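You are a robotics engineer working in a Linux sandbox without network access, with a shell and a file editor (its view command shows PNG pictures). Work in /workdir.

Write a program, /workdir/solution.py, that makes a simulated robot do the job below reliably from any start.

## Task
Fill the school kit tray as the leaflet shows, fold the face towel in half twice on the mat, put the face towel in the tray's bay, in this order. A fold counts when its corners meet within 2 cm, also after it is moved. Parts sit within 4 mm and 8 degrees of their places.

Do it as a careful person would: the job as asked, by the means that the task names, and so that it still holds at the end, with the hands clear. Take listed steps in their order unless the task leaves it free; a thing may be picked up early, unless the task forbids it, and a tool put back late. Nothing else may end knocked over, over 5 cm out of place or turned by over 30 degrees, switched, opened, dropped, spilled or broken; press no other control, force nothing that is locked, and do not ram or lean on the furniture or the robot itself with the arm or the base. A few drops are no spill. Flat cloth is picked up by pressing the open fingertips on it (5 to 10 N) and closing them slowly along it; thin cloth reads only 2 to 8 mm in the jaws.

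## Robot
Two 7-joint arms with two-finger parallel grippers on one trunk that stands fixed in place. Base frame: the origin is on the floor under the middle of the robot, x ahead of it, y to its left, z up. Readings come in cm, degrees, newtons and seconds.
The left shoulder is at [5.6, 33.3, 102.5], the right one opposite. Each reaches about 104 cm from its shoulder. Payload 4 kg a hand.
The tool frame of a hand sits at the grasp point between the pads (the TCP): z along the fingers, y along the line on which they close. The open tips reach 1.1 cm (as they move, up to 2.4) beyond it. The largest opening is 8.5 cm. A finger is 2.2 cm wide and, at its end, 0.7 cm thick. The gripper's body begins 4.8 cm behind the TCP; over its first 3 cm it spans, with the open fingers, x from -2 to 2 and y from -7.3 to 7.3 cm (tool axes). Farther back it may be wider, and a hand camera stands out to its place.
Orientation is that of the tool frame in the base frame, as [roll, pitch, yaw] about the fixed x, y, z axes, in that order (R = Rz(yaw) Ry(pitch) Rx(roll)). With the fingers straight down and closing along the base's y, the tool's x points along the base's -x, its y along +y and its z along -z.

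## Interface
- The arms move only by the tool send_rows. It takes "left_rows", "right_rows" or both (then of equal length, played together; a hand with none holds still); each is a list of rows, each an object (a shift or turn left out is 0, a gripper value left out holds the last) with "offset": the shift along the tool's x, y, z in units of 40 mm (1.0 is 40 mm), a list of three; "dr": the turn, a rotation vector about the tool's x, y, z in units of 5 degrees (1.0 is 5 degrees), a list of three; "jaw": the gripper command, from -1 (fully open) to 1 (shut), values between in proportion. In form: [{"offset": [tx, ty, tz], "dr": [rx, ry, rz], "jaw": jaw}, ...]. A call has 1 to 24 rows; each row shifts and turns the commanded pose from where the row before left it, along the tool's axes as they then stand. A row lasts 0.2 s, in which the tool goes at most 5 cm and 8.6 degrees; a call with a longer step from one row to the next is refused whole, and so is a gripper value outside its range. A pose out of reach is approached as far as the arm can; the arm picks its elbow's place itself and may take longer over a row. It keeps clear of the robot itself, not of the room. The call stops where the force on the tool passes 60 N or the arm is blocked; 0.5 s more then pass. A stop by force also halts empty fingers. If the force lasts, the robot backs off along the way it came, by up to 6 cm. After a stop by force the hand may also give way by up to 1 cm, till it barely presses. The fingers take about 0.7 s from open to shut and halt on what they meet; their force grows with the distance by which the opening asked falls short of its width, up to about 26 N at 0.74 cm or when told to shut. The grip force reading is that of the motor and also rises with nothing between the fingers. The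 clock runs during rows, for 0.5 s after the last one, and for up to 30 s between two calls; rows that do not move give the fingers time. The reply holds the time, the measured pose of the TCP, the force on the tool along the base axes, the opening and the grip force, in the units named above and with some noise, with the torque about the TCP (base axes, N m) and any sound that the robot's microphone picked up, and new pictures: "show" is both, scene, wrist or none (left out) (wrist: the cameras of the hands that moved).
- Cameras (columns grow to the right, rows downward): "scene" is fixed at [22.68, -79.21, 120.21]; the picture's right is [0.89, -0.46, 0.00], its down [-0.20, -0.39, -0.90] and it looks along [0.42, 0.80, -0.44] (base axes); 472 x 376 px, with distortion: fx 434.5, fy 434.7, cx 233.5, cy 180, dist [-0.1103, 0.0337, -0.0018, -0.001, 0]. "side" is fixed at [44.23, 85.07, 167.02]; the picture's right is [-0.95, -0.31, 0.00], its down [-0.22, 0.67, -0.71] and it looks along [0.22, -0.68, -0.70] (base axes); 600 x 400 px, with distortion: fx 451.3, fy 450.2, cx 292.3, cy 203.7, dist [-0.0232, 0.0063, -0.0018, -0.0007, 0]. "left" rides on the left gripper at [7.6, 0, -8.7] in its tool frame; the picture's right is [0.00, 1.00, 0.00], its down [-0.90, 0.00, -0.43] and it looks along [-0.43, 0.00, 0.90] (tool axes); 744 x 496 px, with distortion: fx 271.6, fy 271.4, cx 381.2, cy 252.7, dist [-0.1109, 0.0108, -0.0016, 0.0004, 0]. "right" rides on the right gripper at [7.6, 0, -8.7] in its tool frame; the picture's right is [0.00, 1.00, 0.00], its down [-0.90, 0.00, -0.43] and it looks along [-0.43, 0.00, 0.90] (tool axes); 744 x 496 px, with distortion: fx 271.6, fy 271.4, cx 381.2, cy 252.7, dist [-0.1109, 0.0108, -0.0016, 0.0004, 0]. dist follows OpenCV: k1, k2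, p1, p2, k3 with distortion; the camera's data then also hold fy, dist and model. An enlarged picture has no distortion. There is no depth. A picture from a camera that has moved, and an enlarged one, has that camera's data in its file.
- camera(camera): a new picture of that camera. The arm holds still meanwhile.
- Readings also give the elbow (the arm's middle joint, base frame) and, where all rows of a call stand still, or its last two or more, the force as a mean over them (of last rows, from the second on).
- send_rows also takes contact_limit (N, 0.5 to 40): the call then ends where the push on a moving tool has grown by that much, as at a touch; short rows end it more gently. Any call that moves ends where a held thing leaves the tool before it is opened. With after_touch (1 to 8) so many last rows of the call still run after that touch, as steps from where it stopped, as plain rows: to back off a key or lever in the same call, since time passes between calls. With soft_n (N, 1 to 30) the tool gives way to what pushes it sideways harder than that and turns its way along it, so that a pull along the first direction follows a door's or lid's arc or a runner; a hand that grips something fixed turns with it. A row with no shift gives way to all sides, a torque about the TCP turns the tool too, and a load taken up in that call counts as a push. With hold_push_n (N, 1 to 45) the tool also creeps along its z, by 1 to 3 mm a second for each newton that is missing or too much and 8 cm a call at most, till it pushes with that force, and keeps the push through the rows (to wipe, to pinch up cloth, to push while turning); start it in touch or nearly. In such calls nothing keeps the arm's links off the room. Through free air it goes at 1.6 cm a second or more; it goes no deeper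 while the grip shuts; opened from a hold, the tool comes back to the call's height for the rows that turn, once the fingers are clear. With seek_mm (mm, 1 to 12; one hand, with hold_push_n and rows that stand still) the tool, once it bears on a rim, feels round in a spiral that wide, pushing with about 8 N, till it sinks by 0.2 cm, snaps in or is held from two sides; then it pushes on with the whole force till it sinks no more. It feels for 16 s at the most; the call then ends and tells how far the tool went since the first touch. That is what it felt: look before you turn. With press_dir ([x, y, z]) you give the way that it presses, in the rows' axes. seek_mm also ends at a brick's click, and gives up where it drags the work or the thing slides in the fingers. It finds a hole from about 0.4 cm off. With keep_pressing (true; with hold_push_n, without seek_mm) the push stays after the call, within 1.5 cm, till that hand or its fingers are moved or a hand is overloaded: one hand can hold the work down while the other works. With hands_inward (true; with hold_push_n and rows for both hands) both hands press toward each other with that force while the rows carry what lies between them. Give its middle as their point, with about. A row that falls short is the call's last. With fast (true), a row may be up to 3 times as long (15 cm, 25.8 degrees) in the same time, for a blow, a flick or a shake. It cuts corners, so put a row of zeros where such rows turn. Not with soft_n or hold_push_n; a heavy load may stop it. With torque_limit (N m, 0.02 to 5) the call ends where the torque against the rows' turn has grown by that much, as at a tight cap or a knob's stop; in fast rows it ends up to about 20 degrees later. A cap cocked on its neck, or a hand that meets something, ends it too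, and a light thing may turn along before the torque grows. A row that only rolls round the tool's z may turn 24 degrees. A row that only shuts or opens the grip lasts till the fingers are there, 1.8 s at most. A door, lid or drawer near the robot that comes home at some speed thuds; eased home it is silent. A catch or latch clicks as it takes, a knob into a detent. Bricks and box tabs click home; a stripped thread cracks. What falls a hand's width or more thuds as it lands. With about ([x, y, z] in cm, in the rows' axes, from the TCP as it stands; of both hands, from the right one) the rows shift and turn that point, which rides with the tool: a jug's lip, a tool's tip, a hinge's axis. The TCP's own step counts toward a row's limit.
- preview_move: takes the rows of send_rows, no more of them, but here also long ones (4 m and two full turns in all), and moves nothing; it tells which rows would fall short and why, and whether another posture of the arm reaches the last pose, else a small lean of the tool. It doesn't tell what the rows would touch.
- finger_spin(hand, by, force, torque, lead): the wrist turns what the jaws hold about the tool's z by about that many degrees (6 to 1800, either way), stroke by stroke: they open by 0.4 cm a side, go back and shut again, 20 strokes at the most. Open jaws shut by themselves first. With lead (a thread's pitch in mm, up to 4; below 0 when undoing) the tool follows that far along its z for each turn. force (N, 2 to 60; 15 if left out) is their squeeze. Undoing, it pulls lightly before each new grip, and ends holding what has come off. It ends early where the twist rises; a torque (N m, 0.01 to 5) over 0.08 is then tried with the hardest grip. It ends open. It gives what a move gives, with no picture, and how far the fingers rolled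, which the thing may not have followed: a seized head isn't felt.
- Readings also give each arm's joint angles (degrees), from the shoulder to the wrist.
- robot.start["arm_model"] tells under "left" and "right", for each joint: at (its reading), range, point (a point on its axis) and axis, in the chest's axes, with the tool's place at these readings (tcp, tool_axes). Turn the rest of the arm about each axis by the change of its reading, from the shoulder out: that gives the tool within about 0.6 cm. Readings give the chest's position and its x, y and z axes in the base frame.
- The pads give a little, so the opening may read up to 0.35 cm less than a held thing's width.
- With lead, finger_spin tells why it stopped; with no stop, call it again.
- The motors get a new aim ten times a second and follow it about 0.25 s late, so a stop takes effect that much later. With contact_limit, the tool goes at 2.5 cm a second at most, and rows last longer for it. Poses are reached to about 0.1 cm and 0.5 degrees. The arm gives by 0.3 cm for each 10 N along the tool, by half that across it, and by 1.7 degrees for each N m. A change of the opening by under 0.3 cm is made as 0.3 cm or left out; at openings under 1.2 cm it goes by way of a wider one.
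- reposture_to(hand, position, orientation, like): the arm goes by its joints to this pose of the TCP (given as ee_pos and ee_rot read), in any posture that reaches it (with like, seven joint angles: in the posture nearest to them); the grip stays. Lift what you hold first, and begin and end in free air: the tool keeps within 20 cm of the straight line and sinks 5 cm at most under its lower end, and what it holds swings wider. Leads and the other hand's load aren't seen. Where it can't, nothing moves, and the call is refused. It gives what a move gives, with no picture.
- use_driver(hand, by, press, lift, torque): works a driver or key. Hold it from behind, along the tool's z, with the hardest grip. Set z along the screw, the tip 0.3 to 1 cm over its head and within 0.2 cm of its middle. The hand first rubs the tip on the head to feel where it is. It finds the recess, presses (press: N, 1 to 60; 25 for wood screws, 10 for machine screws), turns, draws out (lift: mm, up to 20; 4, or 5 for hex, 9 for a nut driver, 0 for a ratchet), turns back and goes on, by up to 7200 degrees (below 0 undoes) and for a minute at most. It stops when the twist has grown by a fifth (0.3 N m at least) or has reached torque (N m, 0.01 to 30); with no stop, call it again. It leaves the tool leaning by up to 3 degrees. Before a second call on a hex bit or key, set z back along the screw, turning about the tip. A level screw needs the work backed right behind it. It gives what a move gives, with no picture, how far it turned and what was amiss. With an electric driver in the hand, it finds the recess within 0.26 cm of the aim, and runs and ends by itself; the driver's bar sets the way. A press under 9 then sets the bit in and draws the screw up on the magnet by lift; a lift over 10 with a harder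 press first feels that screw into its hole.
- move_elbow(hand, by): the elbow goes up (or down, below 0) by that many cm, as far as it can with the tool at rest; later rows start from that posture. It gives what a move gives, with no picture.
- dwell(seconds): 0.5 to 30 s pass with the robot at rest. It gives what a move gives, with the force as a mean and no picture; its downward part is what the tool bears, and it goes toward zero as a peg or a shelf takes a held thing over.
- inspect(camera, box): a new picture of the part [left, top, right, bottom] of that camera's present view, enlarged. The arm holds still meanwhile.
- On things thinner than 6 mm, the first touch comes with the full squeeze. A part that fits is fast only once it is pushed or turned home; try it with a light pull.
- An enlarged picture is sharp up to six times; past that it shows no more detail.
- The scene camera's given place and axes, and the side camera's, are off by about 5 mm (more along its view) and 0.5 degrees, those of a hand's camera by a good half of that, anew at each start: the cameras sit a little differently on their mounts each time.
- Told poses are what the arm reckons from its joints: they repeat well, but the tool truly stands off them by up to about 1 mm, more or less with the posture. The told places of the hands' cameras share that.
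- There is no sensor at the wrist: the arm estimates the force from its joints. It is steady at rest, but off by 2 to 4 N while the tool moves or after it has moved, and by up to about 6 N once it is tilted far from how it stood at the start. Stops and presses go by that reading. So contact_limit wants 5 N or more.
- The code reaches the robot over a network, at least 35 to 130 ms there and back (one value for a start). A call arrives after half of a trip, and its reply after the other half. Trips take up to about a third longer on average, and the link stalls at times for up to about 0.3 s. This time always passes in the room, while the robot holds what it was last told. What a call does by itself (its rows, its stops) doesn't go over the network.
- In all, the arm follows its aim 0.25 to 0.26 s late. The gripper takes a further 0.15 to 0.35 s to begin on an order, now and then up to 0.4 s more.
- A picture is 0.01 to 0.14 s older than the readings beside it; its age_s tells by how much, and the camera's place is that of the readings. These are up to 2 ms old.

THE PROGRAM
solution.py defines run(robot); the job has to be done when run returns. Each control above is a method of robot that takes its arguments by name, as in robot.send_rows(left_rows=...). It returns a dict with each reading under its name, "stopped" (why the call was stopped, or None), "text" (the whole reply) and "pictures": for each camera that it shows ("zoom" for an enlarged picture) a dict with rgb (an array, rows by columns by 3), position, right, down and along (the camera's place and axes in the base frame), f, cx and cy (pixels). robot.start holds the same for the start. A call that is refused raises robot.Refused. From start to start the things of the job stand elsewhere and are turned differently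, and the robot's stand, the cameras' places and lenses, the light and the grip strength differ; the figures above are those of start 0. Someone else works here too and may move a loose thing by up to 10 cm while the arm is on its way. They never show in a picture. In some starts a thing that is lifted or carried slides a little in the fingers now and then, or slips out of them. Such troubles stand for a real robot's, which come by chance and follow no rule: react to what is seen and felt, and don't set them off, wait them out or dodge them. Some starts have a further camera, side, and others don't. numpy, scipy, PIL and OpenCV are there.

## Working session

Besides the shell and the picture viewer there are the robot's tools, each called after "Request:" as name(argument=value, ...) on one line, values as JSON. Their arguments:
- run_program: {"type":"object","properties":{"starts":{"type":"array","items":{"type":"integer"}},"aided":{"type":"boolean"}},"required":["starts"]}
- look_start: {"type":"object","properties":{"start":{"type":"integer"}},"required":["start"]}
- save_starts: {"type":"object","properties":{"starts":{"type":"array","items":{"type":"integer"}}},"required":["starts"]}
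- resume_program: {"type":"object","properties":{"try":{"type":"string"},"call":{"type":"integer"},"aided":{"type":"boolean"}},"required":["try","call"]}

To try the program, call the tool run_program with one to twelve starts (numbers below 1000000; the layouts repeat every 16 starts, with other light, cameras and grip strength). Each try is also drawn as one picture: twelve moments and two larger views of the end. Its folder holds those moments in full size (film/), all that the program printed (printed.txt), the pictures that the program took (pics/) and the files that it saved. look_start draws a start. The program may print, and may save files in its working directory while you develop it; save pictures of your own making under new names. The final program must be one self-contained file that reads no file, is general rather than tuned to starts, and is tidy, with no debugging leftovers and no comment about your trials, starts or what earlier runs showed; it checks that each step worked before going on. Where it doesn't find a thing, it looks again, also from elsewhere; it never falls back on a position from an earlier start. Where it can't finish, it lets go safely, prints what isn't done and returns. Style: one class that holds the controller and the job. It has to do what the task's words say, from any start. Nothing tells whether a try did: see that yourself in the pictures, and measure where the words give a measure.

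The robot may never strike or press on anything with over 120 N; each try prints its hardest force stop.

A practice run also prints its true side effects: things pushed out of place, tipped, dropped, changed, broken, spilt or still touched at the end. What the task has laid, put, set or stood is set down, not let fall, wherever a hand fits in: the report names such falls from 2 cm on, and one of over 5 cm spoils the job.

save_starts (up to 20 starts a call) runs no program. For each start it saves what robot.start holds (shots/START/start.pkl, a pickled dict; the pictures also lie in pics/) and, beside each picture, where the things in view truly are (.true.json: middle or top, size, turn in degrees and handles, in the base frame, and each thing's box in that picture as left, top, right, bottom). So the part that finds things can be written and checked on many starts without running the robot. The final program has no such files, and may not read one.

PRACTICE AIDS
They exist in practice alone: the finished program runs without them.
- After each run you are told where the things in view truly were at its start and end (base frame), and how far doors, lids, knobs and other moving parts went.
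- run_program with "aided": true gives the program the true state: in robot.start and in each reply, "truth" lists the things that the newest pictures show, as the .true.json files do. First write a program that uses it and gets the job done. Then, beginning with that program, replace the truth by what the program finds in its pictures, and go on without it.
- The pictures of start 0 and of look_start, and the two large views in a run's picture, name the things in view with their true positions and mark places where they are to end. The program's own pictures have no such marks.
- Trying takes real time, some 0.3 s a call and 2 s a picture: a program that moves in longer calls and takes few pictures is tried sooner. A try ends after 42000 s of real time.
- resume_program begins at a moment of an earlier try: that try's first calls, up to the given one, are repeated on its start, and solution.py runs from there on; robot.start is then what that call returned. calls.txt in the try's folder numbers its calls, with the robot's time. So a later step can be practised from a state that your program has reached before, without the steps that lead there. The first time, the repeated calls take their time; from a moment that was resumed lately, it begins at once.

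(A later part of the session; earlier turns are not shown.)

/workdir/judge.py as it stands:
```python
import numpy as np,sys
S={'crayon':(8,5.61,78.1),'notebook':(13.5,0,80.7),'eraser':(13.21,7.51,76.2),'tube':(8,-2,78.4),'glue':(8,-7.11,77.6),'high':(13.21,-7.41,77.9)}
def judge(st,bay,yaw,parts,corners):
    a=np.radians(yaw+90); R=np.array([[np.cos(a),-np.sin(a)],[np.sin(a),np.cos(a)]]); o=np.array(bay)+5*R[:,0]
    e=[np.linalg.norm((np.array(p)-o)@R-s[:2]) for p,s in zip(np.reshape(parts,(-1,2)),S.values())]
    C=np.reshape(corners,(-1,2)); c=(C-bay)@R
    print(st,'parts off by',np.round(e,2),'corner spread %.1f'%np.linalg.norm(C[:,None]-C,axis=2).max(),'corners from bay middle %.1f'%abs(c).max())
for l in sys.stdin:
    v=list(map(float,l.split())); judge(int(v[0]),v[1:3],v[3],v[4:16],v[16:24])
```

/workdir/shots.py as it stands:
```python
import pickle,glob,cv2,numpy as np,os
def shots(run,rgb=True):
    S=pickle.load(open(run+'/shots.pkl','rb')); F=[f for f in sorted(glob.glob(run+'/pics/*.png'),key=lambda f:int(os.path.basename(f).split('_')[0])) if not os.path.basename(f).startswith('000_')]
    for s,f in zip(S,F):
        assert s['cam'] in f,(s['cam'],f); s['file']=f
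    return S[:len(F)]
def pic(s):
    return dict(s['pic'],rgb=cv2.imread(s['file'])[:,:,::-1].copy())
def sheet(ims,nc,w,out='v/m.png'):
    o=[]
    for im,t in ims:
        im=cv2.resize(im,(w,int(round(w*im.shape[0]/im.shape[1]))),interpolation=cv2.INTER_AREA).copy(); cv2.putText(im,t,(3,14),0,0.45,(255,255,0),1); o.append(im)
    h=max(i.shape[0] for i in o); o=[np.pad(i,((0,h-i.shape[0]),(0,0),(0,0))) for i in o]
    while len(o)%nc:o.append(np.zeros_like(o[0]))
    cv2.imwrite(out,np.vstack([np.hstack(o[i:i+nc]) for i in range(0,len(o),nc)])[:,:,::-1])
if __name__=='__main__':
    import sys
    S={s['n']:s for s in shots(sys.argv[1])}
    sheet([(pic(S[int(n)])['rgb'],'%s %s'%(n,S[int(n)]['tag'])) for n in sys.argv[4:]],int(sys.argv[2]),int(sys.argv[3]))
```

Request:
run_program(starts=[373,375,376,377,378,379,381,383,384,386,387,390])

```text
start 373: the program ran to its end; ended at 780 s after 450 calls; force stops 0; side effects: none; picture: runs/068_start373/film.png
truly, at the start (base frame, cm): crayon box middle [75.2, 49.1, 77.7], turned -162.0 degrees; yellow squared notebook middle [70.4, 36.2, 80.6], turned -109.0 degrees; eraser middle [61.9, 45.5, 75.8], turned -98.0 degrees; pencil tube middle [59.9, 54.2, 78.0], turned 66.0 degrees; glue stick middle [66.1, 44.6, 77.2], turned -92.0 degrees; highlighter middle [69.6, 49.3, 77.5], turned -86.0 degrees; face towel middle [71.3, 8.2, 73.3], its own corners [[55.7, 24.0, 73.3], [55.6, -6.3, 73.4], [86.0, -6.9, 73.3], [86.0, 23.3, 73.6]], 100% lying open; mat top [71.6, 10.5, 73.0], turned -90.0 degrees; tray's bay top [65.6, -21.0, 73.4], turned -90.0 degrees; kit tray middle [70.6, -21.0, 74.7], turned -90.0 degrees; notebook stand middle [70.4, 36.2, 74.6], turned -109.0 degrees
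truly, at the end (base frame, cm): crayon box middle [78.6, -15.3, 78.1], turned 90.0 degrees; yellow squared notebook middle [84.1, -20.8, 80.7], turned -90.0 degrees; eraser middle [83.8, -13.3, 76.2], turned -90.0 degrees; pencil tube middle [78.7, -22.9, 78.4], turned 62.0 degrees; glue stick middle [78.7, -28.0, 77.6], turned -131.0 degrees; highlighter middle [83.8, -28.3, 77.9], turned -45.0 degrees; face towel middle [65.9, -22.0, 74.7], its own corners [[58.8, -14.2, 74.4], [59.0, -15.0, 74.9], [59.4, -14.6, 75.8], [58.9, -14.5, 73.8]], 26% lying open; mat top [71.6, 10.5, 73.0], turned -90.0 degrees; tray's bay top [65.7, -21.0, 73.4], turned -90.0 degrees; left steel cupboard door middle [70.7, -68.8, 92.0], turned to 0.0 degrees (shut 0.0, open 105.0); notebook stand middle [70.4, 36.2, 74.6], turned -109.0 degrees
truly, parts that move: left steel cupboard door turns from 0 (shut) to 105 (open) degrees: 0 at the start, 0 to 0 on the way, 0 at the end
Done: the tray is filled, and the towel lies folded in its bay.

start 375: the program ran to its end; ended at 590 s after 369 calls; force stops 0; side effects: none; picture: runs/068_start375/film.png
truly, at the start (base frame, cm): crayon box middle [37.3, 51.1, 77.7], turned 96.0 degrees; yellow squared notebook middle [45.6, 67.7, 80.6], turned -8.0 degrees; eraser middle [30.1, 75.1, 75.8], turned -47.0 degrees; pencil tube middle [32.7, 61.6, 78.0], turned -121.0 degrees; glue stick middle [24.0, 54.2, 77.2], turned -35.0 degrees; highlighter middle [25.8, 71.3, 77.5], turned -47.0 degrees; face towel middle [58.3, 41.8, 73.3], its own corners [[36.3, 39.0, 73.3], [60.3, 20.6, 73.4], [79.2, 44.4, 73.3], [55.2, 62.7, 73.6]], 100% lying open; mat top [57.4, 43.9, 73.0], turned -45.0 degrees; tray's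 bay top [75.4, 17.4, 73.4], turned -45.0 degrees; notebook stand middle [45.6, 67.7, 74.6], turned -8.0 degrees
truly, at the end (base frame, cm): crayon box middle [80.6, 31.2, 78.1], turned 135.0 degrees; yellow squared notebook middle [88.3, 31.1, 80.7], turned -45.0 degrees; eraser middle [82.8, 36.2, 76.2], turned -45.0 degrees; pencil tube middle [86.0, 25.8, 78.4], turned 179.0 degrees; glue stick middle [89.7, 22.1, 77.6], turned -162.0 degrees; highlighter middle [93.5, 25.6, 77.9], turned -161.0 degrees; face towel middle [76.2, 17.3, 74.7], its own corners [[66.7, 16.9, 75.8], [66.5, 17.6, 75.2], [65.8, 17.7, 74.4], [65.6, 18.1, 73.9]], 27% lying open; mat top [57.4, 43.9, 73.0], turned -45.0 degrees; tray's bay top [75.5, 17.9, 73.4], turned -45.0 degrees; notebook stand middle [45.6, 67.8, 74.6], turned -8.0 degrees; leaflet middle [78.9, 60.8, 86.3], turned -46.0 degrees
truly, parts that move: left steel cupboard door turns from 0 (shut) to 105 (open) degrees: 0 at the start, 0 to 0 on the way, 0 at the end
Done: the tray is filled, and the towel lies folded in its bay.

start 376: the program ran to its end; ended at 739 s after 424 calls; force stops 0; side effects: none; picture: runs/068_start376/film.png
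truly, at the start (base frame, cm): crayon box middle [63.8, 20.7, 77.7], turned 142.0 degrees; yellow squared notebook middle [71.6, 23.4, 80.6], turned -82.0 degrees; eraser middle [77.5, 32.2, 75.8], turned -125.0 degrees; pencil tube middle [57.6, 45.5, 78.0], turned 17.0 degrees; glue stick middle [64.4, 26.9, 77.2], turned -89.0 degrees; highlighter middle [61.2, 32.6, 77.5], turned -94.0 degrees; face towel middle [71.2, -1.7, 73.3], its own corners [[52.7, 10.5, 73.3], [58.9, -19.1, 73.4], [88.7, -13.4, 73.6], [82.5, 16.1, 73.6]], 100% lying open; mat top [71.6, 0.5, 73.0], turned -90.0 degrees; tray's bay top [65.6, -31.0, 73.4], turned -90.0 degrees; kit tray middle [70.6, -31.0, 74.7], turned -90.0 degrees; notebook stand middle [71.6, 23.4, 74.6], turned -82.0 degrees
truly, at the end (base frame, cm): crayon box middle [78.5, -24.9, 78.1], turned 90.0 degrees; yellow squared notebook middle [84.0, -30.5, 80.7], turned -90.0 degrees; eraser middle [83.7, -23.0, 76.2], turned -90.0 degrees; pencil tube middle [78.5, -32.6, 78.4], turned 43.0 degrees; glue stick middle [78.6, -37.7, 77.6], turned -75.0 degrees; highlighter middle [83.7, -37.9, 77.9], turned -87.0 degrees; face towel middle [66.2, -31.3, 74.7], its own corners [[58.2, -24.5, 74.4], [59.4, -24.5, 75.0], [58.8, -24.7, 75.8], [58.2, -24.4, 73.8]], 26% lying open; mat top [71.6, 0.5, 73.0], turned -90.0 degrees; tray's bay top [65.6, -30.6, 73.4], turned -90.0 degrees; left steel cupboard door middle [70.7, -78.8, 92.0], turned to 0.0 degrees (shut 0.0, open 105.0)
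truly, parts that move: left steel cupboard door turns from 0 (shut) to 105 (open) degrees: 0 at the start, 0 to 0 on the way, 0 at the end
Done: the tray is filled, and the towel lies folded in its bay.

start 377: the program ran to its end; ended at 649 s after 376 calls; force stops 0; side effects: none; picture: runs/068_start377/film.png
truly, at the start (base frame, cm): crayon box middle [29.1, 71.6, 77.7], turned -64.0 degrees; yellow squared notebook middle [47.2, 74.9, 80.6], turned -84.0 degrees; eraser middle [25.5, 65.9, 75.8], turned -77.0 degrees; pencil tube middle [42.6, 63.5, 78.0], turned 87.0 degrees; glue stick middle [34.9, 58.6, 77.2], turned -74.0 degrees; highlighter middle [22.2, 62.5, 77.5], turned -50.0 degrees; face towel middle [60.6, 45.9, 73.3], its own corners [[38.5, 44.1, 73.3], [61.5, 24.6, 73.4], [81.6, 47.3, 73.3], [58.6, 66.9, 73.6]], 100% lying open; mat top [57.4, 43.9, 73.0], turned -45.0 degrees; tray's bay top [75.4, 17.4, 73.4], turned -45.0 degrees; notebook stand middle [47.2, 74.9, 74.6], turned -84.0 degrees
truly, at the end (base frame, cm): crayon box middle [80.3, 30.3, 78.1], turned -45.0 degrees; yellow squared notebook middle [88.2, 30.3, 80.7], turned -45.0 degrees; eraser middle [82.6, 35.4, 76.2], turned -45.0 degrees; pencil tube middle [85.8, 25.0, 78.4], turned 127.0 degrees; glue stick middle [89.5, 21.3, 77.6], turned -141.0 degrees; highlighter middle [93.3, 24.8, 77.9], turned 0.0 degrees; face towel middle [76.2, 16.9, 74.7], its own corners [[66.6, 17.2, 75.9], [66.7, 17.7, 75.1], [65.7, 16.8, 74.4], [65.4, 16.2, 74.0]], 26% lying open; mat top [57.4, 43.9, 73.0], turned -45.0 degrees; tray's bay top [75.3, 17.2, 73.4], turned -45.0 degrees; notebook stand middle [47.2, 74.9, 74.6], turned -84.0 degrees
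truly, parts that move: left steel cupboard door turns from 0 (shut) to 105 (open) degrees: 0 at the start, 0 to 0 on the way, 0 at the end
Done: the tray is filled, and the towel lies folded in its bay.

start 378: the program ran to its end; ended at 725 s after 415 calls; force stops 0; side effects: none; picture: runs/068_start378/film.png
truly, at the start (base frame, cm): crayon box middle [61.7, 32.2, 77.7], turned -85.0 degrees; yellow squared notebook middle [77.4, 20.4, 80.6], turned -113.0 degrees; eraser middle [71.9, 36.0, 75.8], turned -119.0 degrees; pencil tube middle [66.2, 23.7, 78.0], turned -22.0 degrees; glue stick middle [55.7, 17.4, 77.2], turned -90.0 degrees; highlighter middle [67.0, 36.2, 77.5], turned -79.0 degrees; face towel middle [70.7, -7.5, 73.3], its own corners [[56.2, 9.3, 73.3], [54.0, -20.9, 73.4], [84.3, -23.6, 73.3], [86.4, 6.5, 73.6]], 100% lying open; mat top [71.6, -4.5, 73.0], turned -90.0 degrees; tray's bay top [65.6, -36.0, 73.4], turned -90.0 degrees; tall riser middle [18.0, 80.5, 79.0], turned 0.0 degrees; purple notebook pack middle [17.5, 88.5, 83.9], turned 0.0 degrees; kit tray middle [70.6, -36.0, 74.7], turned -90.0 degrees; blue notebook pack middle [17.5, 94.5, 83.9], turned 0.0 degrees
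truly, at the end (base frame, cm): crayon box middle [78.5, -30.3, 78.1], turned -90.0 degrees; yellow squared notebook middle [84.0, -36.0, 80.7], turned -90.0 degrees; eraser middle [83.6, -28.7, 76.2], turned -90.0 degrees; pencil tube middle [78.6, -38.0, 78.4], turned -18.0 degrees; glue stick middle [78.4, -43.1, 77.6], turned -75.0 degrees; highlighter middle [83.7, -43.4, 77.9], turned 8.0 degrees; face towel middle [66.1, -37.1, 74.7], its own corners [[58.4, -29.6, 74.3], [59.3, -30.4, 74.9], [59.2, -30.0, 76.0], [58.8, -29.4, 73.8]], 27% lying open; mat top [71.6, -4.5, 73.0], turned -90.0 degrees; tray's bay top [65.5, -36.0, 73.4], turned -90.0 degrees; left steel cupboard door middle [70.7, -83.8, 92.0], turned to 0.0 degrees (shut 0.0, open 105.0); tall riser middle [18.0, 80.5, 79.0], turned 0.0 degrees; kit tray middle [70.5, -36.0, 74.7], turned -90.0 degrees
truly, parts that move: left steel cupboard door turns from 0 (shut) to 105 (open) degrees: 0 at the start, 0 to 0 on the way, 0 at the end
Done: the tray is filled, and the towel lies folded in its bay.

start 379: the program ran to its end; ended at 878 s after 510 calls; force stops 0; side effects: kit marker on the floor; picture: runs/068_start379/film.png
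truly, at the start (base frame, cm): crayon box middle [64.8, 43.5, 77.7], turned -84.0 degrees; yellow squared notebook middle [70.9, 23.9, 80.6], turned -81.0 degrees; eraser middle [71.4, 41.3, 75.8], turned -68.0 degrees; pencil tube middle [74.0, 34.9, 78.0], turned -160.0 degrees; glue stick middle [58.8, 29.3, 77.2], turned -101.0 degrees; highlighter middle [59.7, 38.6, 77.5], turned -55.0 degrees; face towel middle [73.8, 0.2, 73.4], its own corners [[57.4, 15.0, 73.3], [59.1, -15.1, 73.4], [88.8, -14.1, 75.0], [87.5, 16.1, 74.1]], 100% lying open; mat top [71.6, 0.5, 73.0], turned -90.0 degrees; tray's bay top [65.6, -31.0, 73.4], turned -90.0 degrees; tall riser middle [18.0, 85.5, 79.0], turned 0.0 degrees; purple notebook pack middle [17.5, 93.5, 83.9], turned 0.0 degrees; kit tray middle [70.6, -31.0, 74.7], turned -90.0 degrees; blue notebook pack middle [17.5, 99.5, 83.9], turned 0.0 degrees; green notebook pack middle [17.5, 105.5, 83.9], turned 0.0 degrees
truly, at the end (base frame, cm): crayon box middle [64.8, 43.5, 77.7], turned -84.0 degrees; yellow squared notebook middle [84.2, -31.0, 80.7], turned -90.0 degrees; eraser middle [83.9, -23.6, 76.2], turned -90.0 degrees; pencil tube middle [74.0, 34.9, 78.0], turned -160.0 degrees; glue stick middle [58.8, 29.3, 77.2], turned -101.0 degrees; highlighter middle [35.9, 15.1, 0.8], turned -73.0 degrees; face towel middle [73.8, 0.2, 73.4], its own corners [[57.4, 15.0, 73.3], [59.1, -15.1, 73.4], [88.8, -14.1, 75.0], [87.5, 16.1, 74.1]], 100% lying open; mat top [71.6, 0.5, 73.0], turned -90.0 degrees; tray's bay top [65.8, -31.1, 73.4], turned -90.0 degrees; left steel cupboard door middle [70.7, -78.8, 92.0], turned to 0.0 degrees (shut 0.0, open 105.0)
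truly, parts that move: left steel cupboard door turns from 0 (shut) to 105 (open) degrees: 0 at the start, 0 to 0 on the way, 0 at the end
Not done: fill the tray; fold the towel; put the towel in the bay (the highlighter is not to be found).

start 381: the program ran to its end; ended at 680 s after 397 calls; force stops 0; side effects: none; picture: runs/068_start381/film.png
truly, at the start (base frame, cm): crayon box middle [59.8, 51.5, 77.7], turned 126.0 degrees; yellow squared notebook middle [75.4, 35.7, 80.6], turned -59.0 degrees; eraser middle [64.2, 35.3, 75.8], turned -108.0 degrees; pencil tube middle [76.8, 47.1, 78.0], turned -54.0 degrees; glue stick middle [61.4, 27.9, 77.2], turned -107.0 degrees; highlighter middle [70.8, 48.4, 77.5], turned -125.0 degrees; face towel middle [69.4, 4.6, 73.3], its own corners [[53.5, 20.1, 73.3], [54.0, -10.1, 73.4], [84.3, -10.3, 73.3], [83.9, 19.9, 73.6]], 100% lying open; mat top [71.6, 5.5, 73.0], turned -90.0 degrees; tray's bay top [65.6, -26.0, 73.4], turned -90.0 degrees; notebook stand middle [75.4, 35.7, 74.6], turned -59.0 degrees
truly, at the end (base frame, cm): crayon box middle [78.7, -20.1, 78.1], turned 91.0 degrees; yellow squared notebook middle [84.2, -25.7, 80.7], turned -90.0 degrees; eraser middle [83.8, -18.3, 76.2], turned -90.0 degrees; pencil tube middle [78.8, -27.8, 78.4], turned -133.0 degrees; glue stick middle [78.8, -32.9, 77.6], turned -99.0 degrees; highlighter middle [83.9, -33.2, 77.9], turned -77.0 degrees; face towel middle [66.2, -27.2, 74.7], its own corners [[59.3, -19.3, 74.4], [58.7, -20.6, 74.9], [59.9, -19.7, 75.9], [59.3, -19.4, 73.8]], 27% lying open; mat top [71.6, 5.5, 73.0], turned -90.0 degrees; tray's bay top [65.8, -25.9, 73.4], turned -90.0 degrees; left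 steel cupboard door middle [70.7, -73.8, 92.0], turned to 0.0 degrees (shut 0.0, open 105.0); notebook stand middle [75.5, 35.7, 74.6], turned -59.0 degrees
truly, parts that move: left steel cupboard door turns from 0 (shut) to 105 (open) degrees: 0 at the start, 0 to 0 on the way, 0 at the end
Done: the tray is filled, and the towel lies folded in its bay.

start 383: the program ran to its end; ended at 670 s after 393 calls; force stops 0; side effects: none; picture: runs/068_start383/film.png
truly, at the start (base frame, cm): crayon box middle [63.8, 20.9, 77.7], turned -89.0 degrees; yellow squared notebook middle [72.1, 29.7, 80.6], turned -86.0 degrees; eraser middle [56.1, 22.9, 75.8], turned -94.0 degrees; pencil tube middle [72.7, 39.7, 78.0], turned -176.0 degrees; glue stick middle [62.4, 30.4, 77.2], turned -57.0 degrees; highlighter middle [67.0, 26.9, 77.5], turned -105.0 degrees; face towel middle [73.0, 3.7, 73.3], its own corners [[56.8, 18.5, 73.3], [58.3, -11.5, 73.4], [88.6, -10.5, 73.3], [86.3, 19.6, 73.6]], 100% lying open; mat top [71.6, 0.5, 73.0], turned -90.0 degrees; tray's bay top [65.6, -31.0, 73.4], turned -90.0 degrees; tall riser middle [18.0, 85.5, 79.0], turned 0.0 degrees; purple notebook pack middle [17.5, 93.5, 83.9], turned 0.0 degrees; blue notebook pack middle [17.5, 99.5, 83.9], turned 0.0 degrees
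truly, at the end (base frame, cm): crayon box middle [78.3, -25.5, 78.1], turned 90.0 degrees; yellow squared notebook middle [83.8, -31.1, 80.7], turned -90.0 degrees; eraser middle [83.5, -23.6, 76.2], turned -90.0 degrees; pencil tube middle [78.3, -33.1, 78.4], turned 152.0 degrees; glue stick middle [78.2, -38.3, 77.6], turned -52.0 degrees; highlighter middle [83.4, -38.6, 77.9], turned -117.0 degrees; face towel middle [66.1, -32.2, 74.7], its own corners [[59.2, -24.6, 74.3], [58.4, -25.2, 74.6], [59.2, -24.7, 75.9], [59.7, -24.7, 73.7]], 26% lying open; mat top [71.6, 0.5, 73.0], turned -90.0 degrees; tray's bay top [65.4, -31.1, 73.4], turned -90.0 degrees; left steel cupboard door middle [70.7, -78.8, 92.0], turned to 0.0 degrees (shut 0.0, open 105.0); notebook stand middle [72.2, 29.7, 74.6], turned -85.0 degrees
truly, parts that move: left steel cupboard door turns from 0 (shut) to 105 (open) degrees: 0 at the start, 0 to 0 on the way, 0 at the end
Done: the tray is filled, and the towel lies folded in its bay.

start 384: the program ran to its end; ended at 743 s after 433 calls; force stops 0; side effects: none; picture: runs/068_start384/film.png
truly, at the start (base frame, cm): crayon box middle [63.2, 43.5, 77.7], turned 84.0 degrees; yellow squared notebook middle [75.3, 21.7, 80.6], turned -58.0 degrees; eraser middle [67.9, 23.2, 75.8], turned -79.0 degrees; pencil tube middle [59.0, 19.3, 78.0], turned -161.0 degrees; glue stick middle [66.3, 35.3, 77.2], turned -83.0 degrees; highlighter middle [61.1, 25.2, 77.5], turned -78.0 degrees; face towel middle [72.7, -2.7, 73.3], its own corners [[55.6, 11.4, 73.3], [58.6, -18.7, 73.4], [88.8, -16.3, 73.3], [85.9, 13.8, 73.6]], 100% lying open; mat top [71.6, 0.5, 73.0], turned -90.0 degrees; tray's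 bay top [65.6, -31.0, 73.4], turned -90.0 degrees; kit tray middle [70.6, -31.0, 74.7], turned -90.0 degrees; notebook stand middle [75.3, 21.7, 74.6], turned -58.0 degrees
truly, at the end (base frame, cm): crayon box middle [78.4, -25.2, 78.1], turned -90.0 degrees; yellow squared notebook middle [83.9, -30.8, 80.7], turned -90.0 degrees; eraser middle [83.6, -23.5, 76.2], turned -90.0 degrees; pencil tube middle [78.6, -32.9, 78.4], turned -136.0 degrees; glue stick middle [78.5, -38.0, 77.6], turned -55.0 degrees; highlighter middle [83.6, -38.3, 77.9], turned -81.0 degrees; face towel middle [65.9, -32.0, 74.7], its own corners [[58.4, -24.4, 74.3], [59.2, -24.9, 74.9], [59.2, -24.7, 75.9], [58.9, -24.2, 73.8]], 27% lying open; mat top [71.6, 0.5, 73.0], turned -90.0 degrees; tray's bay top [65.5, -30.9, 73.4], turned -90.0 degrees; left steel cupboard door middle [70.7, -78.8, 92.0], turned to 0.0 degrees (shut 0.0, open 105.0)
truly, parts that move: left steel cupboard door turns from 0 (shut) to 105 (open) degrees: 0 at the start, 0 to 0 on the way, 0 at the end
Done: the tray is filled, and the towel lies folded in its bay.

start 386: the program ran to its end; ended at 673 s after 408 calls; force stops 0; side effects: none; picture: runs/068_start386/film.png
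truly, at the start (base frame, cm): crayon box middle [32.7, 72.0, 77.7], turned 179.0 degrees; yellow squared notebook middle [51.5, 68.9, 80.6], turned -42.0 degrees; eraser middle [28.1, 68.3, 75.8], turned -66.0 degrees; pencil tube middle [36.0, 51.7, 78.0], turned -53.0 degrees; glue stick middle [25.9, 58.4, 77.2], turned -82.0 degrees; highlighter middle [30.2, 62.4, 77.5], turned -19.0 degrees; face towel middle [55.1, 44.1, 73.3], its own corners [[32.9, 43.3, 73.3], [55.1, 22.8, 73.4], [76.1, 44.7, 73.3], [53.8, 64.8, 74.0]], 100% lying open; mat top [57.4, 43.9, 73.0], turned -45.0 degrees; tray's bay top [75.4, 17.4, 73.4], turned -45.0 degrees; notebook stand middle [51.5, 68.9, 74.6], turned -42.0 degrees; leaflet middle [81.2, 61.7, 86.3], turned -39.0 degrees
truly, at the end (base frame, cm): crayon box middle [80.3, 30.3, 78.1], turned 135.0 degrees; yellow squared notebook middle [88.2, 30.3, 80.7], turned -45.0 degrees; eraser middle [82.6, 35.4, 76.2], turned -45.0 degrees; pencil tube middle [85.8, 25.0, 78.4], turned -137.0 degrees; glue stick middle [89.6, 21.3, 77.6], turned 165.0 degrees; highlighter middle [93.3, 24.7, 77.9], turned -54.0 degrees; face towel middle [75.9, 16.5, 74.7], its own corners [[66.1, 16.5, 75.7], [66.2, 16.9, 75.0], [65.7, 16.7, 74.4], [65.2, 16.3, 73.9]], 25% lying open; mat top [57.4, 43.9, 73.0], turned -45.0 degrees; tray's bay top [75.3, 17.2, 73.4], turned -45.0 degrees; notebook stand middle [51.5, 68.9, 74.6], turned -42.0 degrees; leaflet middle [81.2, 61.7, 86.3], turned -39.0 degrees
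truly, parts that move: left steel cupboard door turns from 0 (shut) to 105 (open) degrees: 0 at the start, 0 to 0 on the way, 0 at the end
Done: the tray is filled, and the towel lies folded in its bay.

start 387: the program ran to its end; ended at 657 s after 371 calls; force stops 0; side effects: none; picture: runs/068_start387/film.png
truly, at the start (base frame, cm): crayon box middle [65.9, 22.9, 77.7], turned -142.0 degrees; yellow squared notebook middle [84.7, 19.8, 80.6], turned -121.0 degrees; eraser middle [76.1, 23.3, 75.8], turned -97.0 degrees; pencil tube middle [64.7, 15.3, 78.0], turned -20.0 degrees; glue stick middle [67.1, 31.4, 77.2], turned -101.0 degrees; highlighter middle [55.4, 26.0, 77.5], turned -110.0 degrees; face towel middle [72.0, -6.9, 73.3], its own corners [[58.3, 10.6, 73.3], [54.7, -19.4, 73.4], [84.8, -23.7, 73.3], [88.4, 6.3, 73.6]], 100% lying open; mat top [71.6, -4.5, 73.0], turned -90.0 degrees; tray's bay top [65.6, -36.0, 73.4], turned -90.0 degrees; kit tray middle [70.6, -36.0, 74.7], turned -90.0 degrees
truly, at the end (base frame, cm): crayon box middle [78.5, -30.3, 78.1], turned 90.0 degrees; yellow squared notebook middle [84.0, -35.9, 80.7], turned -90.0 degrees; eraser middle [83.7, -28.3, 76.2], turned -90.0 degrees; pencil tube middle [78.4, -37.9, 78.4], turned -9.0 degrees; glue stick middle [78.5, -43.1, 77.6], turned -86.0 degrees; highlighter middle [83.7, -43.4, 77.9], turned -111.0 degrees; face towel middle [66.0, -36.9, 74.6], its own corners [[58.7, -29.1, 74.3], [58.9, -29.7, 74.9], [59.4, -29.7, 75.9], [59.2, -29.1, 73.8]], 26% lying open; mat top [71.6, -4.5, 73.0], turned -90.0 degrees; tray's bay top [65.6, -35.9, 73.4], turned -90.0 degrees; left steel cupboard door middle [70.7, -83.8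, 92.0], turned to 0.0 degrees (shut 0.0, open 105.0); tall riser middle [18.0, 80.5, 79.0], turned 0.0 degrees; kit tray middle [70.6, -35.9, 74.7], turned -90.0 degrees
truly, parts that move: left steel cupboard door turns from 0 (shut) to 105 (open) degrees: 0 at the start, 0 to 0 on the way, 0 at the end
Done: the tray is filled, and the towel lies folded in its bay.

start 390: the program ran to its end; ended at 611 s after 352 calls; force stops 0; side effects: none; picture: runs/068_start390/film.png
truly, at the start (base frame, cm): crayon box middle [53.0, 69.4, 77.7], turned 141.0 degrees; yellow squared notebook middle [40.2, 57.6, 80.6], turned -25.0 degrees; eraser middle [37.1, 71.1, 75.8], turned -19.0 degrees; pencil tube middle [18.7, 75.2, 78.0], turned 155.0 degrees; glue stick middle [27.8, 58.9, 77.2], turned -82.0 degrees; highlighter middle [26.6, 66.8, 77.5], turned -57.0 degrees; face towel middle [58.3, 46.1, 73.3], its own corners [[36.2, 46.6, 73.3], [57.2, 24.9, 73.4], [79.4, 45.5, 73.3], [58.5, 67.2, 73.6]], 100% lying open; mat top [57.4, 43.9, 73.0], turned -45.0 degrees; tray's bay top [75.4, 17.4, 73.4], turned -45.0 degrees; notebook stand middle [40.2, 57.6, 74.6], turned -25.0 degrees
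truly, at the end (base frame, cm): crayon box middle [80.4, 30.2, 78.1], turned 135.0 degrees; yellow squared notebook middle [88.2, 30.2, 80.7], turned -45.0 degrees; eraser middle [82.7, 35.3, 76.2], turned -45.0 degrees; pencil tube middle [85.9, 24.8, 78.4], turned 172.0 degrees; glue stick middle [89.6, 21.1, 77.6], turned -19.0 degrees; highlighter middle [93.3, 24.6, 77.9], turned -136.0 degrees; face towel middle [76.4, 16.4, 74.6], its own corners [[67.1, 15.1, 75.8], [66.3, 17.0, 75.2], [66.2, 16.4, 74.4], [65.8, 16.7, 73.9]], 27% lying open; mat top [57.4, 43.9, 73.0], turned -45.0 degrees; tray's bay top [75.3, 17.1, 73.4], turned -45.0 degrees; notebook stand middle [40.1, 57.6, 74.6], turned -24.0 degrees; leaflet middle [82.0, 58.5, 86.3], turned -50.0 degrees
truly, parts that move: left steel cupboard door turns from 0 (shut) to 105 (open) degrees: 0 at the start, 0 to 0 on the way, 0 at the end
Done: the tray is filled, and the towel lies folded in its bay.
```

```bash
cd /workdir; cp solution.py solution_068.py; rm -rf src_068; cp -r src src_068; python judge.py <<'E'
373 65.7 -21.0 -90 78.6 -15.3 84.1 -20.8 83.8 -13.3 78.7 -22.9 78.7 -28.0 83.8 -28.3 58.8 -14.2 59.0 -15.0 59.4 -14.6 58.9 -14.5
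375 75.5 17.9 -45 80.6 31.2 88.3 31.1 82.8 36.2 86.0 25.8 89.7 22.1 93.5 25.6 66.7 16.9 66.5 17.6 65.8 17.7 65.6 18.1
376 65.6 -30.6 -90 78.5 -24.9 84.0 -30.5 83.7 -23.0 78.5 -32.6 78.6 -37.7 83.7 -37.9 58.2 -24.5 59.4 -24.5 58.8 -24.7 58.2 -24.4
377 75.3 17.2 -45 80.3 30.3 88.2 30.3 82.6 35.4 85.8 25.0 89.5 21.3 93.3 24.8 66.6 17.2 66.7 17.7 65.7 16.8 65.4 16.2
378 65.5 -36.0 -90 78.5 -30.3 84.0 -36.0 83.6 -28.7 78.6 -38.0 78.4 -43.1 83.7 -43.4 58.4 -29.6 59.3 -30.4 59.2 -30.0 58.8 -29.4
381 65.8 -25.9 -90 78.7 -20.1 84.2 -25.7 83.8 -18.3 78.8 -27.8 78.8 -32.9 83.9 -33.2 59.3 -19.3 58.7 -20.6 59.9 -19.7 59.3 -19.4
383 65.4 -31.1 -90 78.3 -25.5 83.8 -31.1 83.5 -23.6 78.3 -33.1 78.2 -38.3 83.4 -38.6 59.2 -24.6 58.4 -25.2 59.2 -24.7 59.7 -24.7
384 65.5 -30.9 -90 78.4 -25.2 83.9 -30.8 83.6 -23.5 78.6 -32.9 78.5 -38.0 83.6 -38.3 58.4 -24.4 59.2 -24.9 59.2 -24.7 58.9 -24.2
386 75.3 17.2 -45 80.3 30.3 88.2 30.3 82.6 35.4 85.8 25.0 89.6 21.3 93.3 24.7 66.1 16.5 66.2 16.9 65.7 16.7 65.2 16.3
387 65.6 -35.9 -90 78.5 -30.3 84.0 -35.9 83.7 -28.3 78.4 -37.9 78.5 -43.1 83.7 -43.4 58.7 -29.1 58.9 -29.7 59.4 -29.7 59.2 -29.1
390 75.3 17.1 -45 80.4 30.2 88.2 30.2 82.7 35.3 85.9 24.8 89.6 21.1 93.3 24.6 67.1 15.1 66.3 17.0 66.2 16.4 65.8 16.7
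E
awk '{print}' runs/068_start379/calls.txt | sed -n '120,200p' | tr '\n' ';' | cut -c1-2500; ls runs/068_start379/film
```

```text
373 parts off by [0.13 0.22 0.22 0.1  0.11 0.16] corner spread 0.8 corners from bay middle 6.9
375 parts off by [0.19 0.31 0.29 0.16 0.04 0.13] corner spread 1.6 corners from bay middle 7.1
376 parts off by [0.13 0.14 0.14 0.1  0.01 0.16] corner spread 1.2 corners from bay middle 7.4
377 parts off by [0.23 0.18 0.27 0.11 0.07 0.12] corner spread 2.0 corners from bay middle 7.7
378 parts off by [0.09 0.   0.24 0.1  0.1  0.01] corner spread 1.2 corners from bay middle 7.1
381 parts off by [0.21 0.22 0.23 0.1  0.11 0.16] corner spread 1.5 corners from bay middle 7.1
383 parts off by [0.1  0.1  0.11 0.1  0.22 0.23] corner spread 1.4 corners from bay middle 7.0
384 parts off by [0.13 0.14 0.16 0.1  0.01 0.11] corner spread 0.9 corners from bay middle 7.1
386 parts off by [0.23 0.18 0.27 0.11 0.1  0.18] corner spread 1.2 corners from bay middle 7.8
387 parts off by [0.1  0.1  0.14 0.2  0.13 0.14] corner spread 0.9 corners from bay middle 6.9
390 parts off by [0.14 0.18 0.17 0.08 0.18 0.18] corner spread 2.1 corners from bay middle 7.2
120 224.9 s send_rows;121 225.9 s send_rows;122 231.3 s send_rows;123 232.3 s send_rows;124 236.6 s send_rows;125 237.6 s dwell;126 237.7 s inspect;127 238.8 s dwell;128 238.8 s inspect;129 240.2 s send_rows;130 241.4 s send_rows;131 243.3 s send_rows;132 244.4 s dwell;133 244.4 s inspect;134 245.5 s dwell;135 245.6 s inspect;136 247.8 s send_rows;137 248.9 s send_rows;138 250.2 s send_rows;139 250.9 s send_rows;140 252.0 s dwell;141 252.1 s inspect;142 253.1 s dwell;143 253.2 s inspect;144 259.8 s send_rows;145 266.0 s send_rows;146 267.0 s dwell;147 267.1 s camera;148 268.3 s dwell;149 268.4 s inspect;150 269.2 s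 send_rows;151 270.0 s send_rows;152 272.2 s send_rows;153 273.4 s send_rows;154 274.3 s send_rows;155 277.1 s send_rows;156 280.9 s send_rows;157 283.5 s send_rows;158 284.5 s dwell;159 284.6 s inspect;160 287.5 s send_rows;161 291.2 s send_rows;162 292.2 s dwell;163 292.3 s camera;164 296.5 s send_rows;165 297.6 s dwell;166 297.6 s camera;167 302.3 s send_rows;168 306.0 s send_rows;169 307.0 s dwell;170 307.1 s camera;171 311.9 s send_rows;172 315.0 s send_rows;173 316.1 s dwell;174 316.1 s camera;175 319.9 s send_rows;176 321.0 s dwell;177 321.1 s camera;178 323.9 s send_rows;179 324.9 s dwell;180 325.0 s camera;181 327.2 s send_rows;182 330.4 s send_rows;183 331.4 s dwell;184 331.5 s camera;185 334.0 s send_rows;186 335.0 s dwell;187 335.1 s camera;188 338.1 s send_rows;189 339.1 s dwell;190 339.1 s inspect;191 342.2 s send_rows;192 345.0 s send_rows;193 346.1 s dwell;194 346.1 s camera;195 350.2 s send_rows;196 351.3 s dwell;197 351.4 s camera;198 355.8 s send_rows;199 359.5 s send_rows;200 360.5 s dwell;
00_0s.png
01_51s.png
02_73s.png
03_111s.png
04_146s.png
05_209s.png
06_266s.png
07_377s.png
08_470s.png
09_648s.png
10_762s.png
11_878s.png
```

View /workdir/runs/068_start379/film.png

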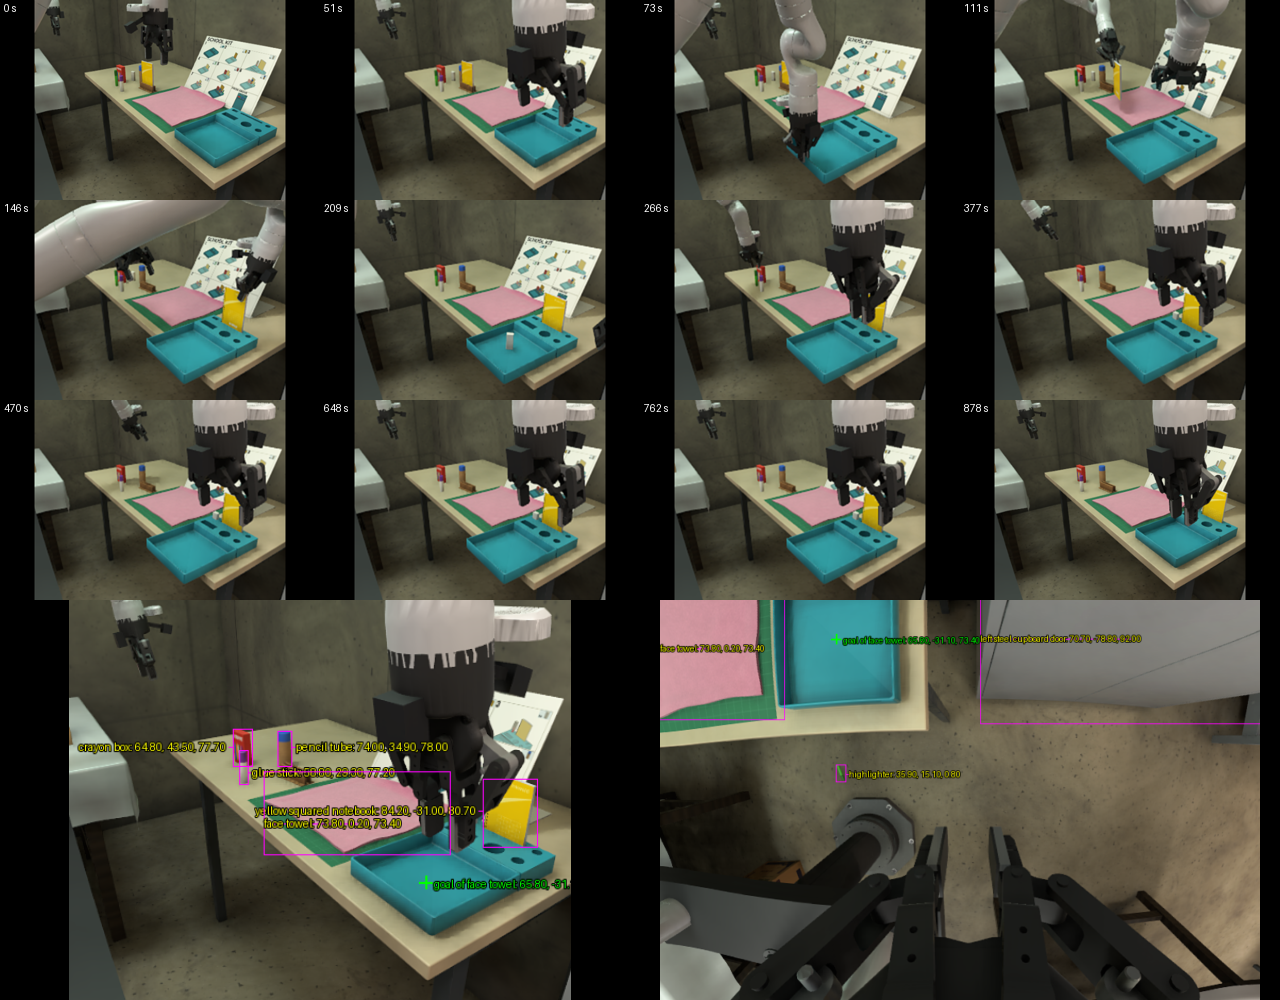

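```bash
cd /workdir; cat src/x12.py; sed -n 50,108p src/dev2.py | cut -c1-330; ls runs | tr '\n' ' ' | sed 's/_start/:/g' | cut -c1-100; ls runs | cut -c1-3 | sort -u | tail -22 | while read r; do echo -n "$r:$(ls -d runs/${r}_* | wc -l)$(ls runs/${r}_*/log.txt 2>/dev/null | head -1 | grep -c log) "; done
```

```text
def run(robot):
    import traceback
    b = Logged(robot); log('P', P)
    try:
        b.find_bench(); around, side = b.persist(b.first_fold); b.folded = b.persist(b.second_fold, around, side); b.persist(b.stow); b.check_bay()
    except Exception as e:
        log(traceback.format_exc()); print('ERROR', repr(e))
        pic = self.robot.start['pictures']['scene']; c = View(pic, camera_pose(pic), []).project(point); self.tag = tag
        c = np.clip(c, [62, 50], [409, 325])
        self.call('inspect', camera='scene', box=[int(x) for x in np.r_[c - [62, 50], c + [62, 50]]]); self.mark(tag)
    def pinch(self, spots, layers):
        try: super().pinch(spots, layers)
        finally: log('PINCH', [self.width(h) for h in spots]); self.peek('pinched%d' % layers, list(spots.values())[-1].p)
    def release(self, width):
        self.peek('down%d' % len(self.on_cloth), self.pose(self.on_cloth[-1]).p); super().release(width)
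    def check_layers(self, layers, share=1.):
        log('CLAMP' if layers == 4 else 'LAYERS', *[self.width(h) for h in self.on_cloth])
        if layers == 4: self.peek('clamped', self.pose(self.on_cloth[0]).p)
        super().check_layers(layers, share)
    def sweep(self, hand, poses, step, **k):
        if step == .5: self.peek('laid', self.pose(hand).p)
        if len(poses) == len(LAYING) - 1 and self.on_cloth:
            super().sweep(hand, poses[:2], step, **k); self.peek('hanging', self.pose(hand).p - 10 * UP); poses = poses[2:]
        super().sweep(hand, poses, step, **k)
    def see_towel(self, around, height, size, state):
        self.step('see towel'); r = super().see_towel(around, height, size, state); log('   cloth', txt(r[2]), np.ptp(r[2].local(r[1]), axis=0)[:2]); self.mark('seen%.1f' % height); return r
    def see_outline(self, *a): self.tag = 'corner'; return super().see_outline(*a)
    def see_corner(self, hand, frame, x, y, expected, height, tol):
        self.tag = 'corner'; r = super().see_corner(hand, frame, x, y, expected, height, tol); t = self.known.get('face towel')
        if t:
            d = (r - np.array(t['own_corners'])) @ frame.R; log('   CORNER', hand, x, y, 'vs expected', (r - expected) @ frame.R, 'vs truth', *[(i, d[i, :2]) for i in range(4) if norm(d[i, :2]) < 4])
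        return r
    def plan_stowing(self, edge):
        r = super().plan_stowing(edge); log('STOW', r[0], self.bench.local(r[1].p), r[2][2], heading(r[3].R[:, 0] @ self.tray.R)); return r
    def overhang(self, cloth, corner, spot):
        r = super().overhang(cloth, corner, spot); log('SLID', spot.local(r.p)); return r
    def put_towel_down(self):
        import sys, traceback
        if self.tag != 'end': log('TROUBLE', getattr(self, 'last', None)); print('[towel: %s]' % getattr(self, 'last', None), end=' ')
        super().put_towel_down()
    def right_notebook(self):
        if P.get('lean'):
            seat = self.seat(NOTEBOOK); holds = list(itertools.product(HANDS, self.grips(NOTEBOOK, False)))
            ends = self.best_ends(NOTEBOOK, holds, seat, self.obstacles(self.tray, self.places, NOTEBOOK), False)
            cost, (hand, grip) = cheapest((cost, holds[i]) for i, (cost, _) in ends.items()); self.park(OTHER[hand])
            self.travel(hand, self.hover(hand, seat @ grip.tool), width=3.3); self.move({hand: seat @ grip.tool}, contact_limit=8)
            self.move({hand: (seat @ grip.tool).shifted(P['lean'] * 1.95 * seat.R[:, 0])}, .2); self.move({hand: seat @ grip.tool}, .4); self.rise(hand, 4)
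        self.step('right notebook'); super().right_notebook()
    def clear_up(self): self.step('end'); super().clear_up()
    def check_bay(self):
        try: super().check_bay()
        finally:
            t = self.known.get('face towel'); log('INBAY', t and self.tray.local(t['centre']) - BAY); self.peek('final', self.tray.p)
def _noted(name):
    def f(self, *a):
        try: return getattr(KitPacker, name)(self, *a)
        except Failed as e:
            import traceback; self.last = e; log(traceback.format_exc()); raise
    setattr(Logged, name, f)
for _n in ('first_fold', 'second_fold', 'stow', 'put_in', 'fill_tray'): _noted(_n)
P = {}
_fit = fit
def fit(shape, pose, frame, spread, views, others):
    t = time.process_time(); r = _fit(shape, pose, frame, spread, views, others); d = frame.inverse() @ r[0] @ pose.inverse() @ frame
    if len(views) < 3 and spread[0] != .5: log('      fit support %.2f' % r[1], d.p, Rotation.from_matrix(d.R).as_rotvec(degrees=True), '%.1fs' % (time.process_time() - t))
    return r
002:0 003:0 004:0 005:0 006:5 007:1 007:13 007:14 007:5 009:101 009:117 009:21 009:37 009:5 009:53 0
047:10 048:10 049:10 050:10 051:121 052:121 053:121 054:121 055:120 056:120 057:121 058:11 059:120 060:11 061:11 062:11 063:11 064:11 065:11 066:11 067:11 068:120 
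```

```bash
cd /workdir; ls runs/068_start390 runs/068_start390/film; ls runs/068_start390/pics | tail -24 | grep png | tr '\n' ' '; cat pq.py pp.py
```

```text
runs/068_start390:
calls.txt
film
film.png
pics
printed.txt
solution.py

runs/068_start390/film:
00_0s.png
01_27s.png
02_63s.png
03_91s.png
04_118s.png
05_154s.png
06_206s.png
07_256s.png
08_320s.png
09_400s.png
10_498s.png
11_611s.png
331_left.png 333_right.png 342_left.png 345_left.png 348_left.png 355_left.png 357_left.png 364_left.png 367_zoom.png 370_left.png 380_left.png 395_right.png import sys,glob,cv2,re
from shots import sheet
# pq.py ncols width runprefix k : the k-th last hand picture of each run
ims=[]
for d in sorted(glob.glob('runs/%s_start*'%sys.argv[3])):
    fs=[f for f in sorted(glob.glob(d+'/pics/*.png')) if 'zoom' not in f]
    for k in sys.argv[4:]:
        f=fs[-int(k)]; ims.append((cv2.imread(f)[:,:,::-1].copy(),d.split('start')[1]+' '+f.split('/')[-1]))
sheet(ims,int(sys.argv[1]),int(sys.argv[2]))
import sys,glob,cv2
from shots import sheet
# pp.py ncols width rundir n n n ...
d=sys.argv[3]; ims=[]
for n in sys.argv[4:]:
    f=glob.glob('%s/pics/%03d_*.png'%(d,int(n)))[0]; ims.append((cv2.imread(f)[:,:,::-1].copy(),f.split('/')[-1]))
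sheet(ims,int(sys.argv[1]),int(sys.argv[2]))
```

```bash
cd /workdir; sed -n 28,49p src/dev2.py | cut -c1-420; for r in 047 048 049 050 051 052 053 054; do ls -d runs/${r}_* | sed 's/.*start//' | tr '\n' ' '; echo -n " <- $r towel logs: "; grep -l "PINCH" runs/${r}_*/log.txt 2>/dev/null | wc -l; done; python pp.py 3 500 runs/068_start390 348 357 364 370 380 395
```

```text
    def insert(self, hand, likeness): self.step('insert'); super().insert(hand, likeness)
    def pass_on(self, *a): self.step('pass'); super().pass_on(*a)
    def stand_down(self, *a): self.step('stand down'); super().stand_down(*a)
    def check_seat(self, part, hand):
        self.step('check seat')
        try: super().check_seat(part, hand)
        finally: log('RESULT', self.cmp(part, self.seat(part)))
    def measure_held(self, hand, at_tray):
        part, old = self.held[hand]; r = super().measure_held(hand, at_tray); new = self.held[hand][1]
        d = old.tool.inverse() @ new.tool
        log('   HELD', self.cmp(part, self.pose(hand) @ new.tool.inverse()), 'change', d.p, Rotation.from_matrix(d.R).as_rotvec(degrees=True)); return r
    def recover(self, troubles):
        if troubles: self.step('recover', troubles[-1]); print('[%d: %s]' % (len(self.seated), troubles[-1]), end=' ')
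        super().recover(troubles)
    def mark(self, tag, hand=None):
        if hand: self.tag = tag; self.call('camera', camera=hand)
        t = self.known.get('face towel')
        if not t: return
        C = np.array(t['own_corners']); sp = norm(C[:, None, :2] - C[None, :, :2]).max()
        log('TOWEL', tag, C.tolist(), t['top_z'], t['lies_open'], 'spread %.1f' % sp); self.marks[tag] = C; return sp
    marks = {}
    def peek(self, tag, point):
282  <- 047 towel logs: 0
282  <- 048 towel logs: 0
282  <- 049 towel logs: 0
282  <- 050 towel logs: 0
218 222 229 243 247 274 275 276 281 282 286 290  <- 051 towel logs: 12
320 321 322 323 324 325 326 327 328 329 330 331  <- 052 towel logs: 12
242 247 249 258 263 265 274 279 281 290 295 297  <- 053 towel logs: 12
229 242 243 247 249 258 263 265 279 281 282 290  <- 054 towel logs: 12
```

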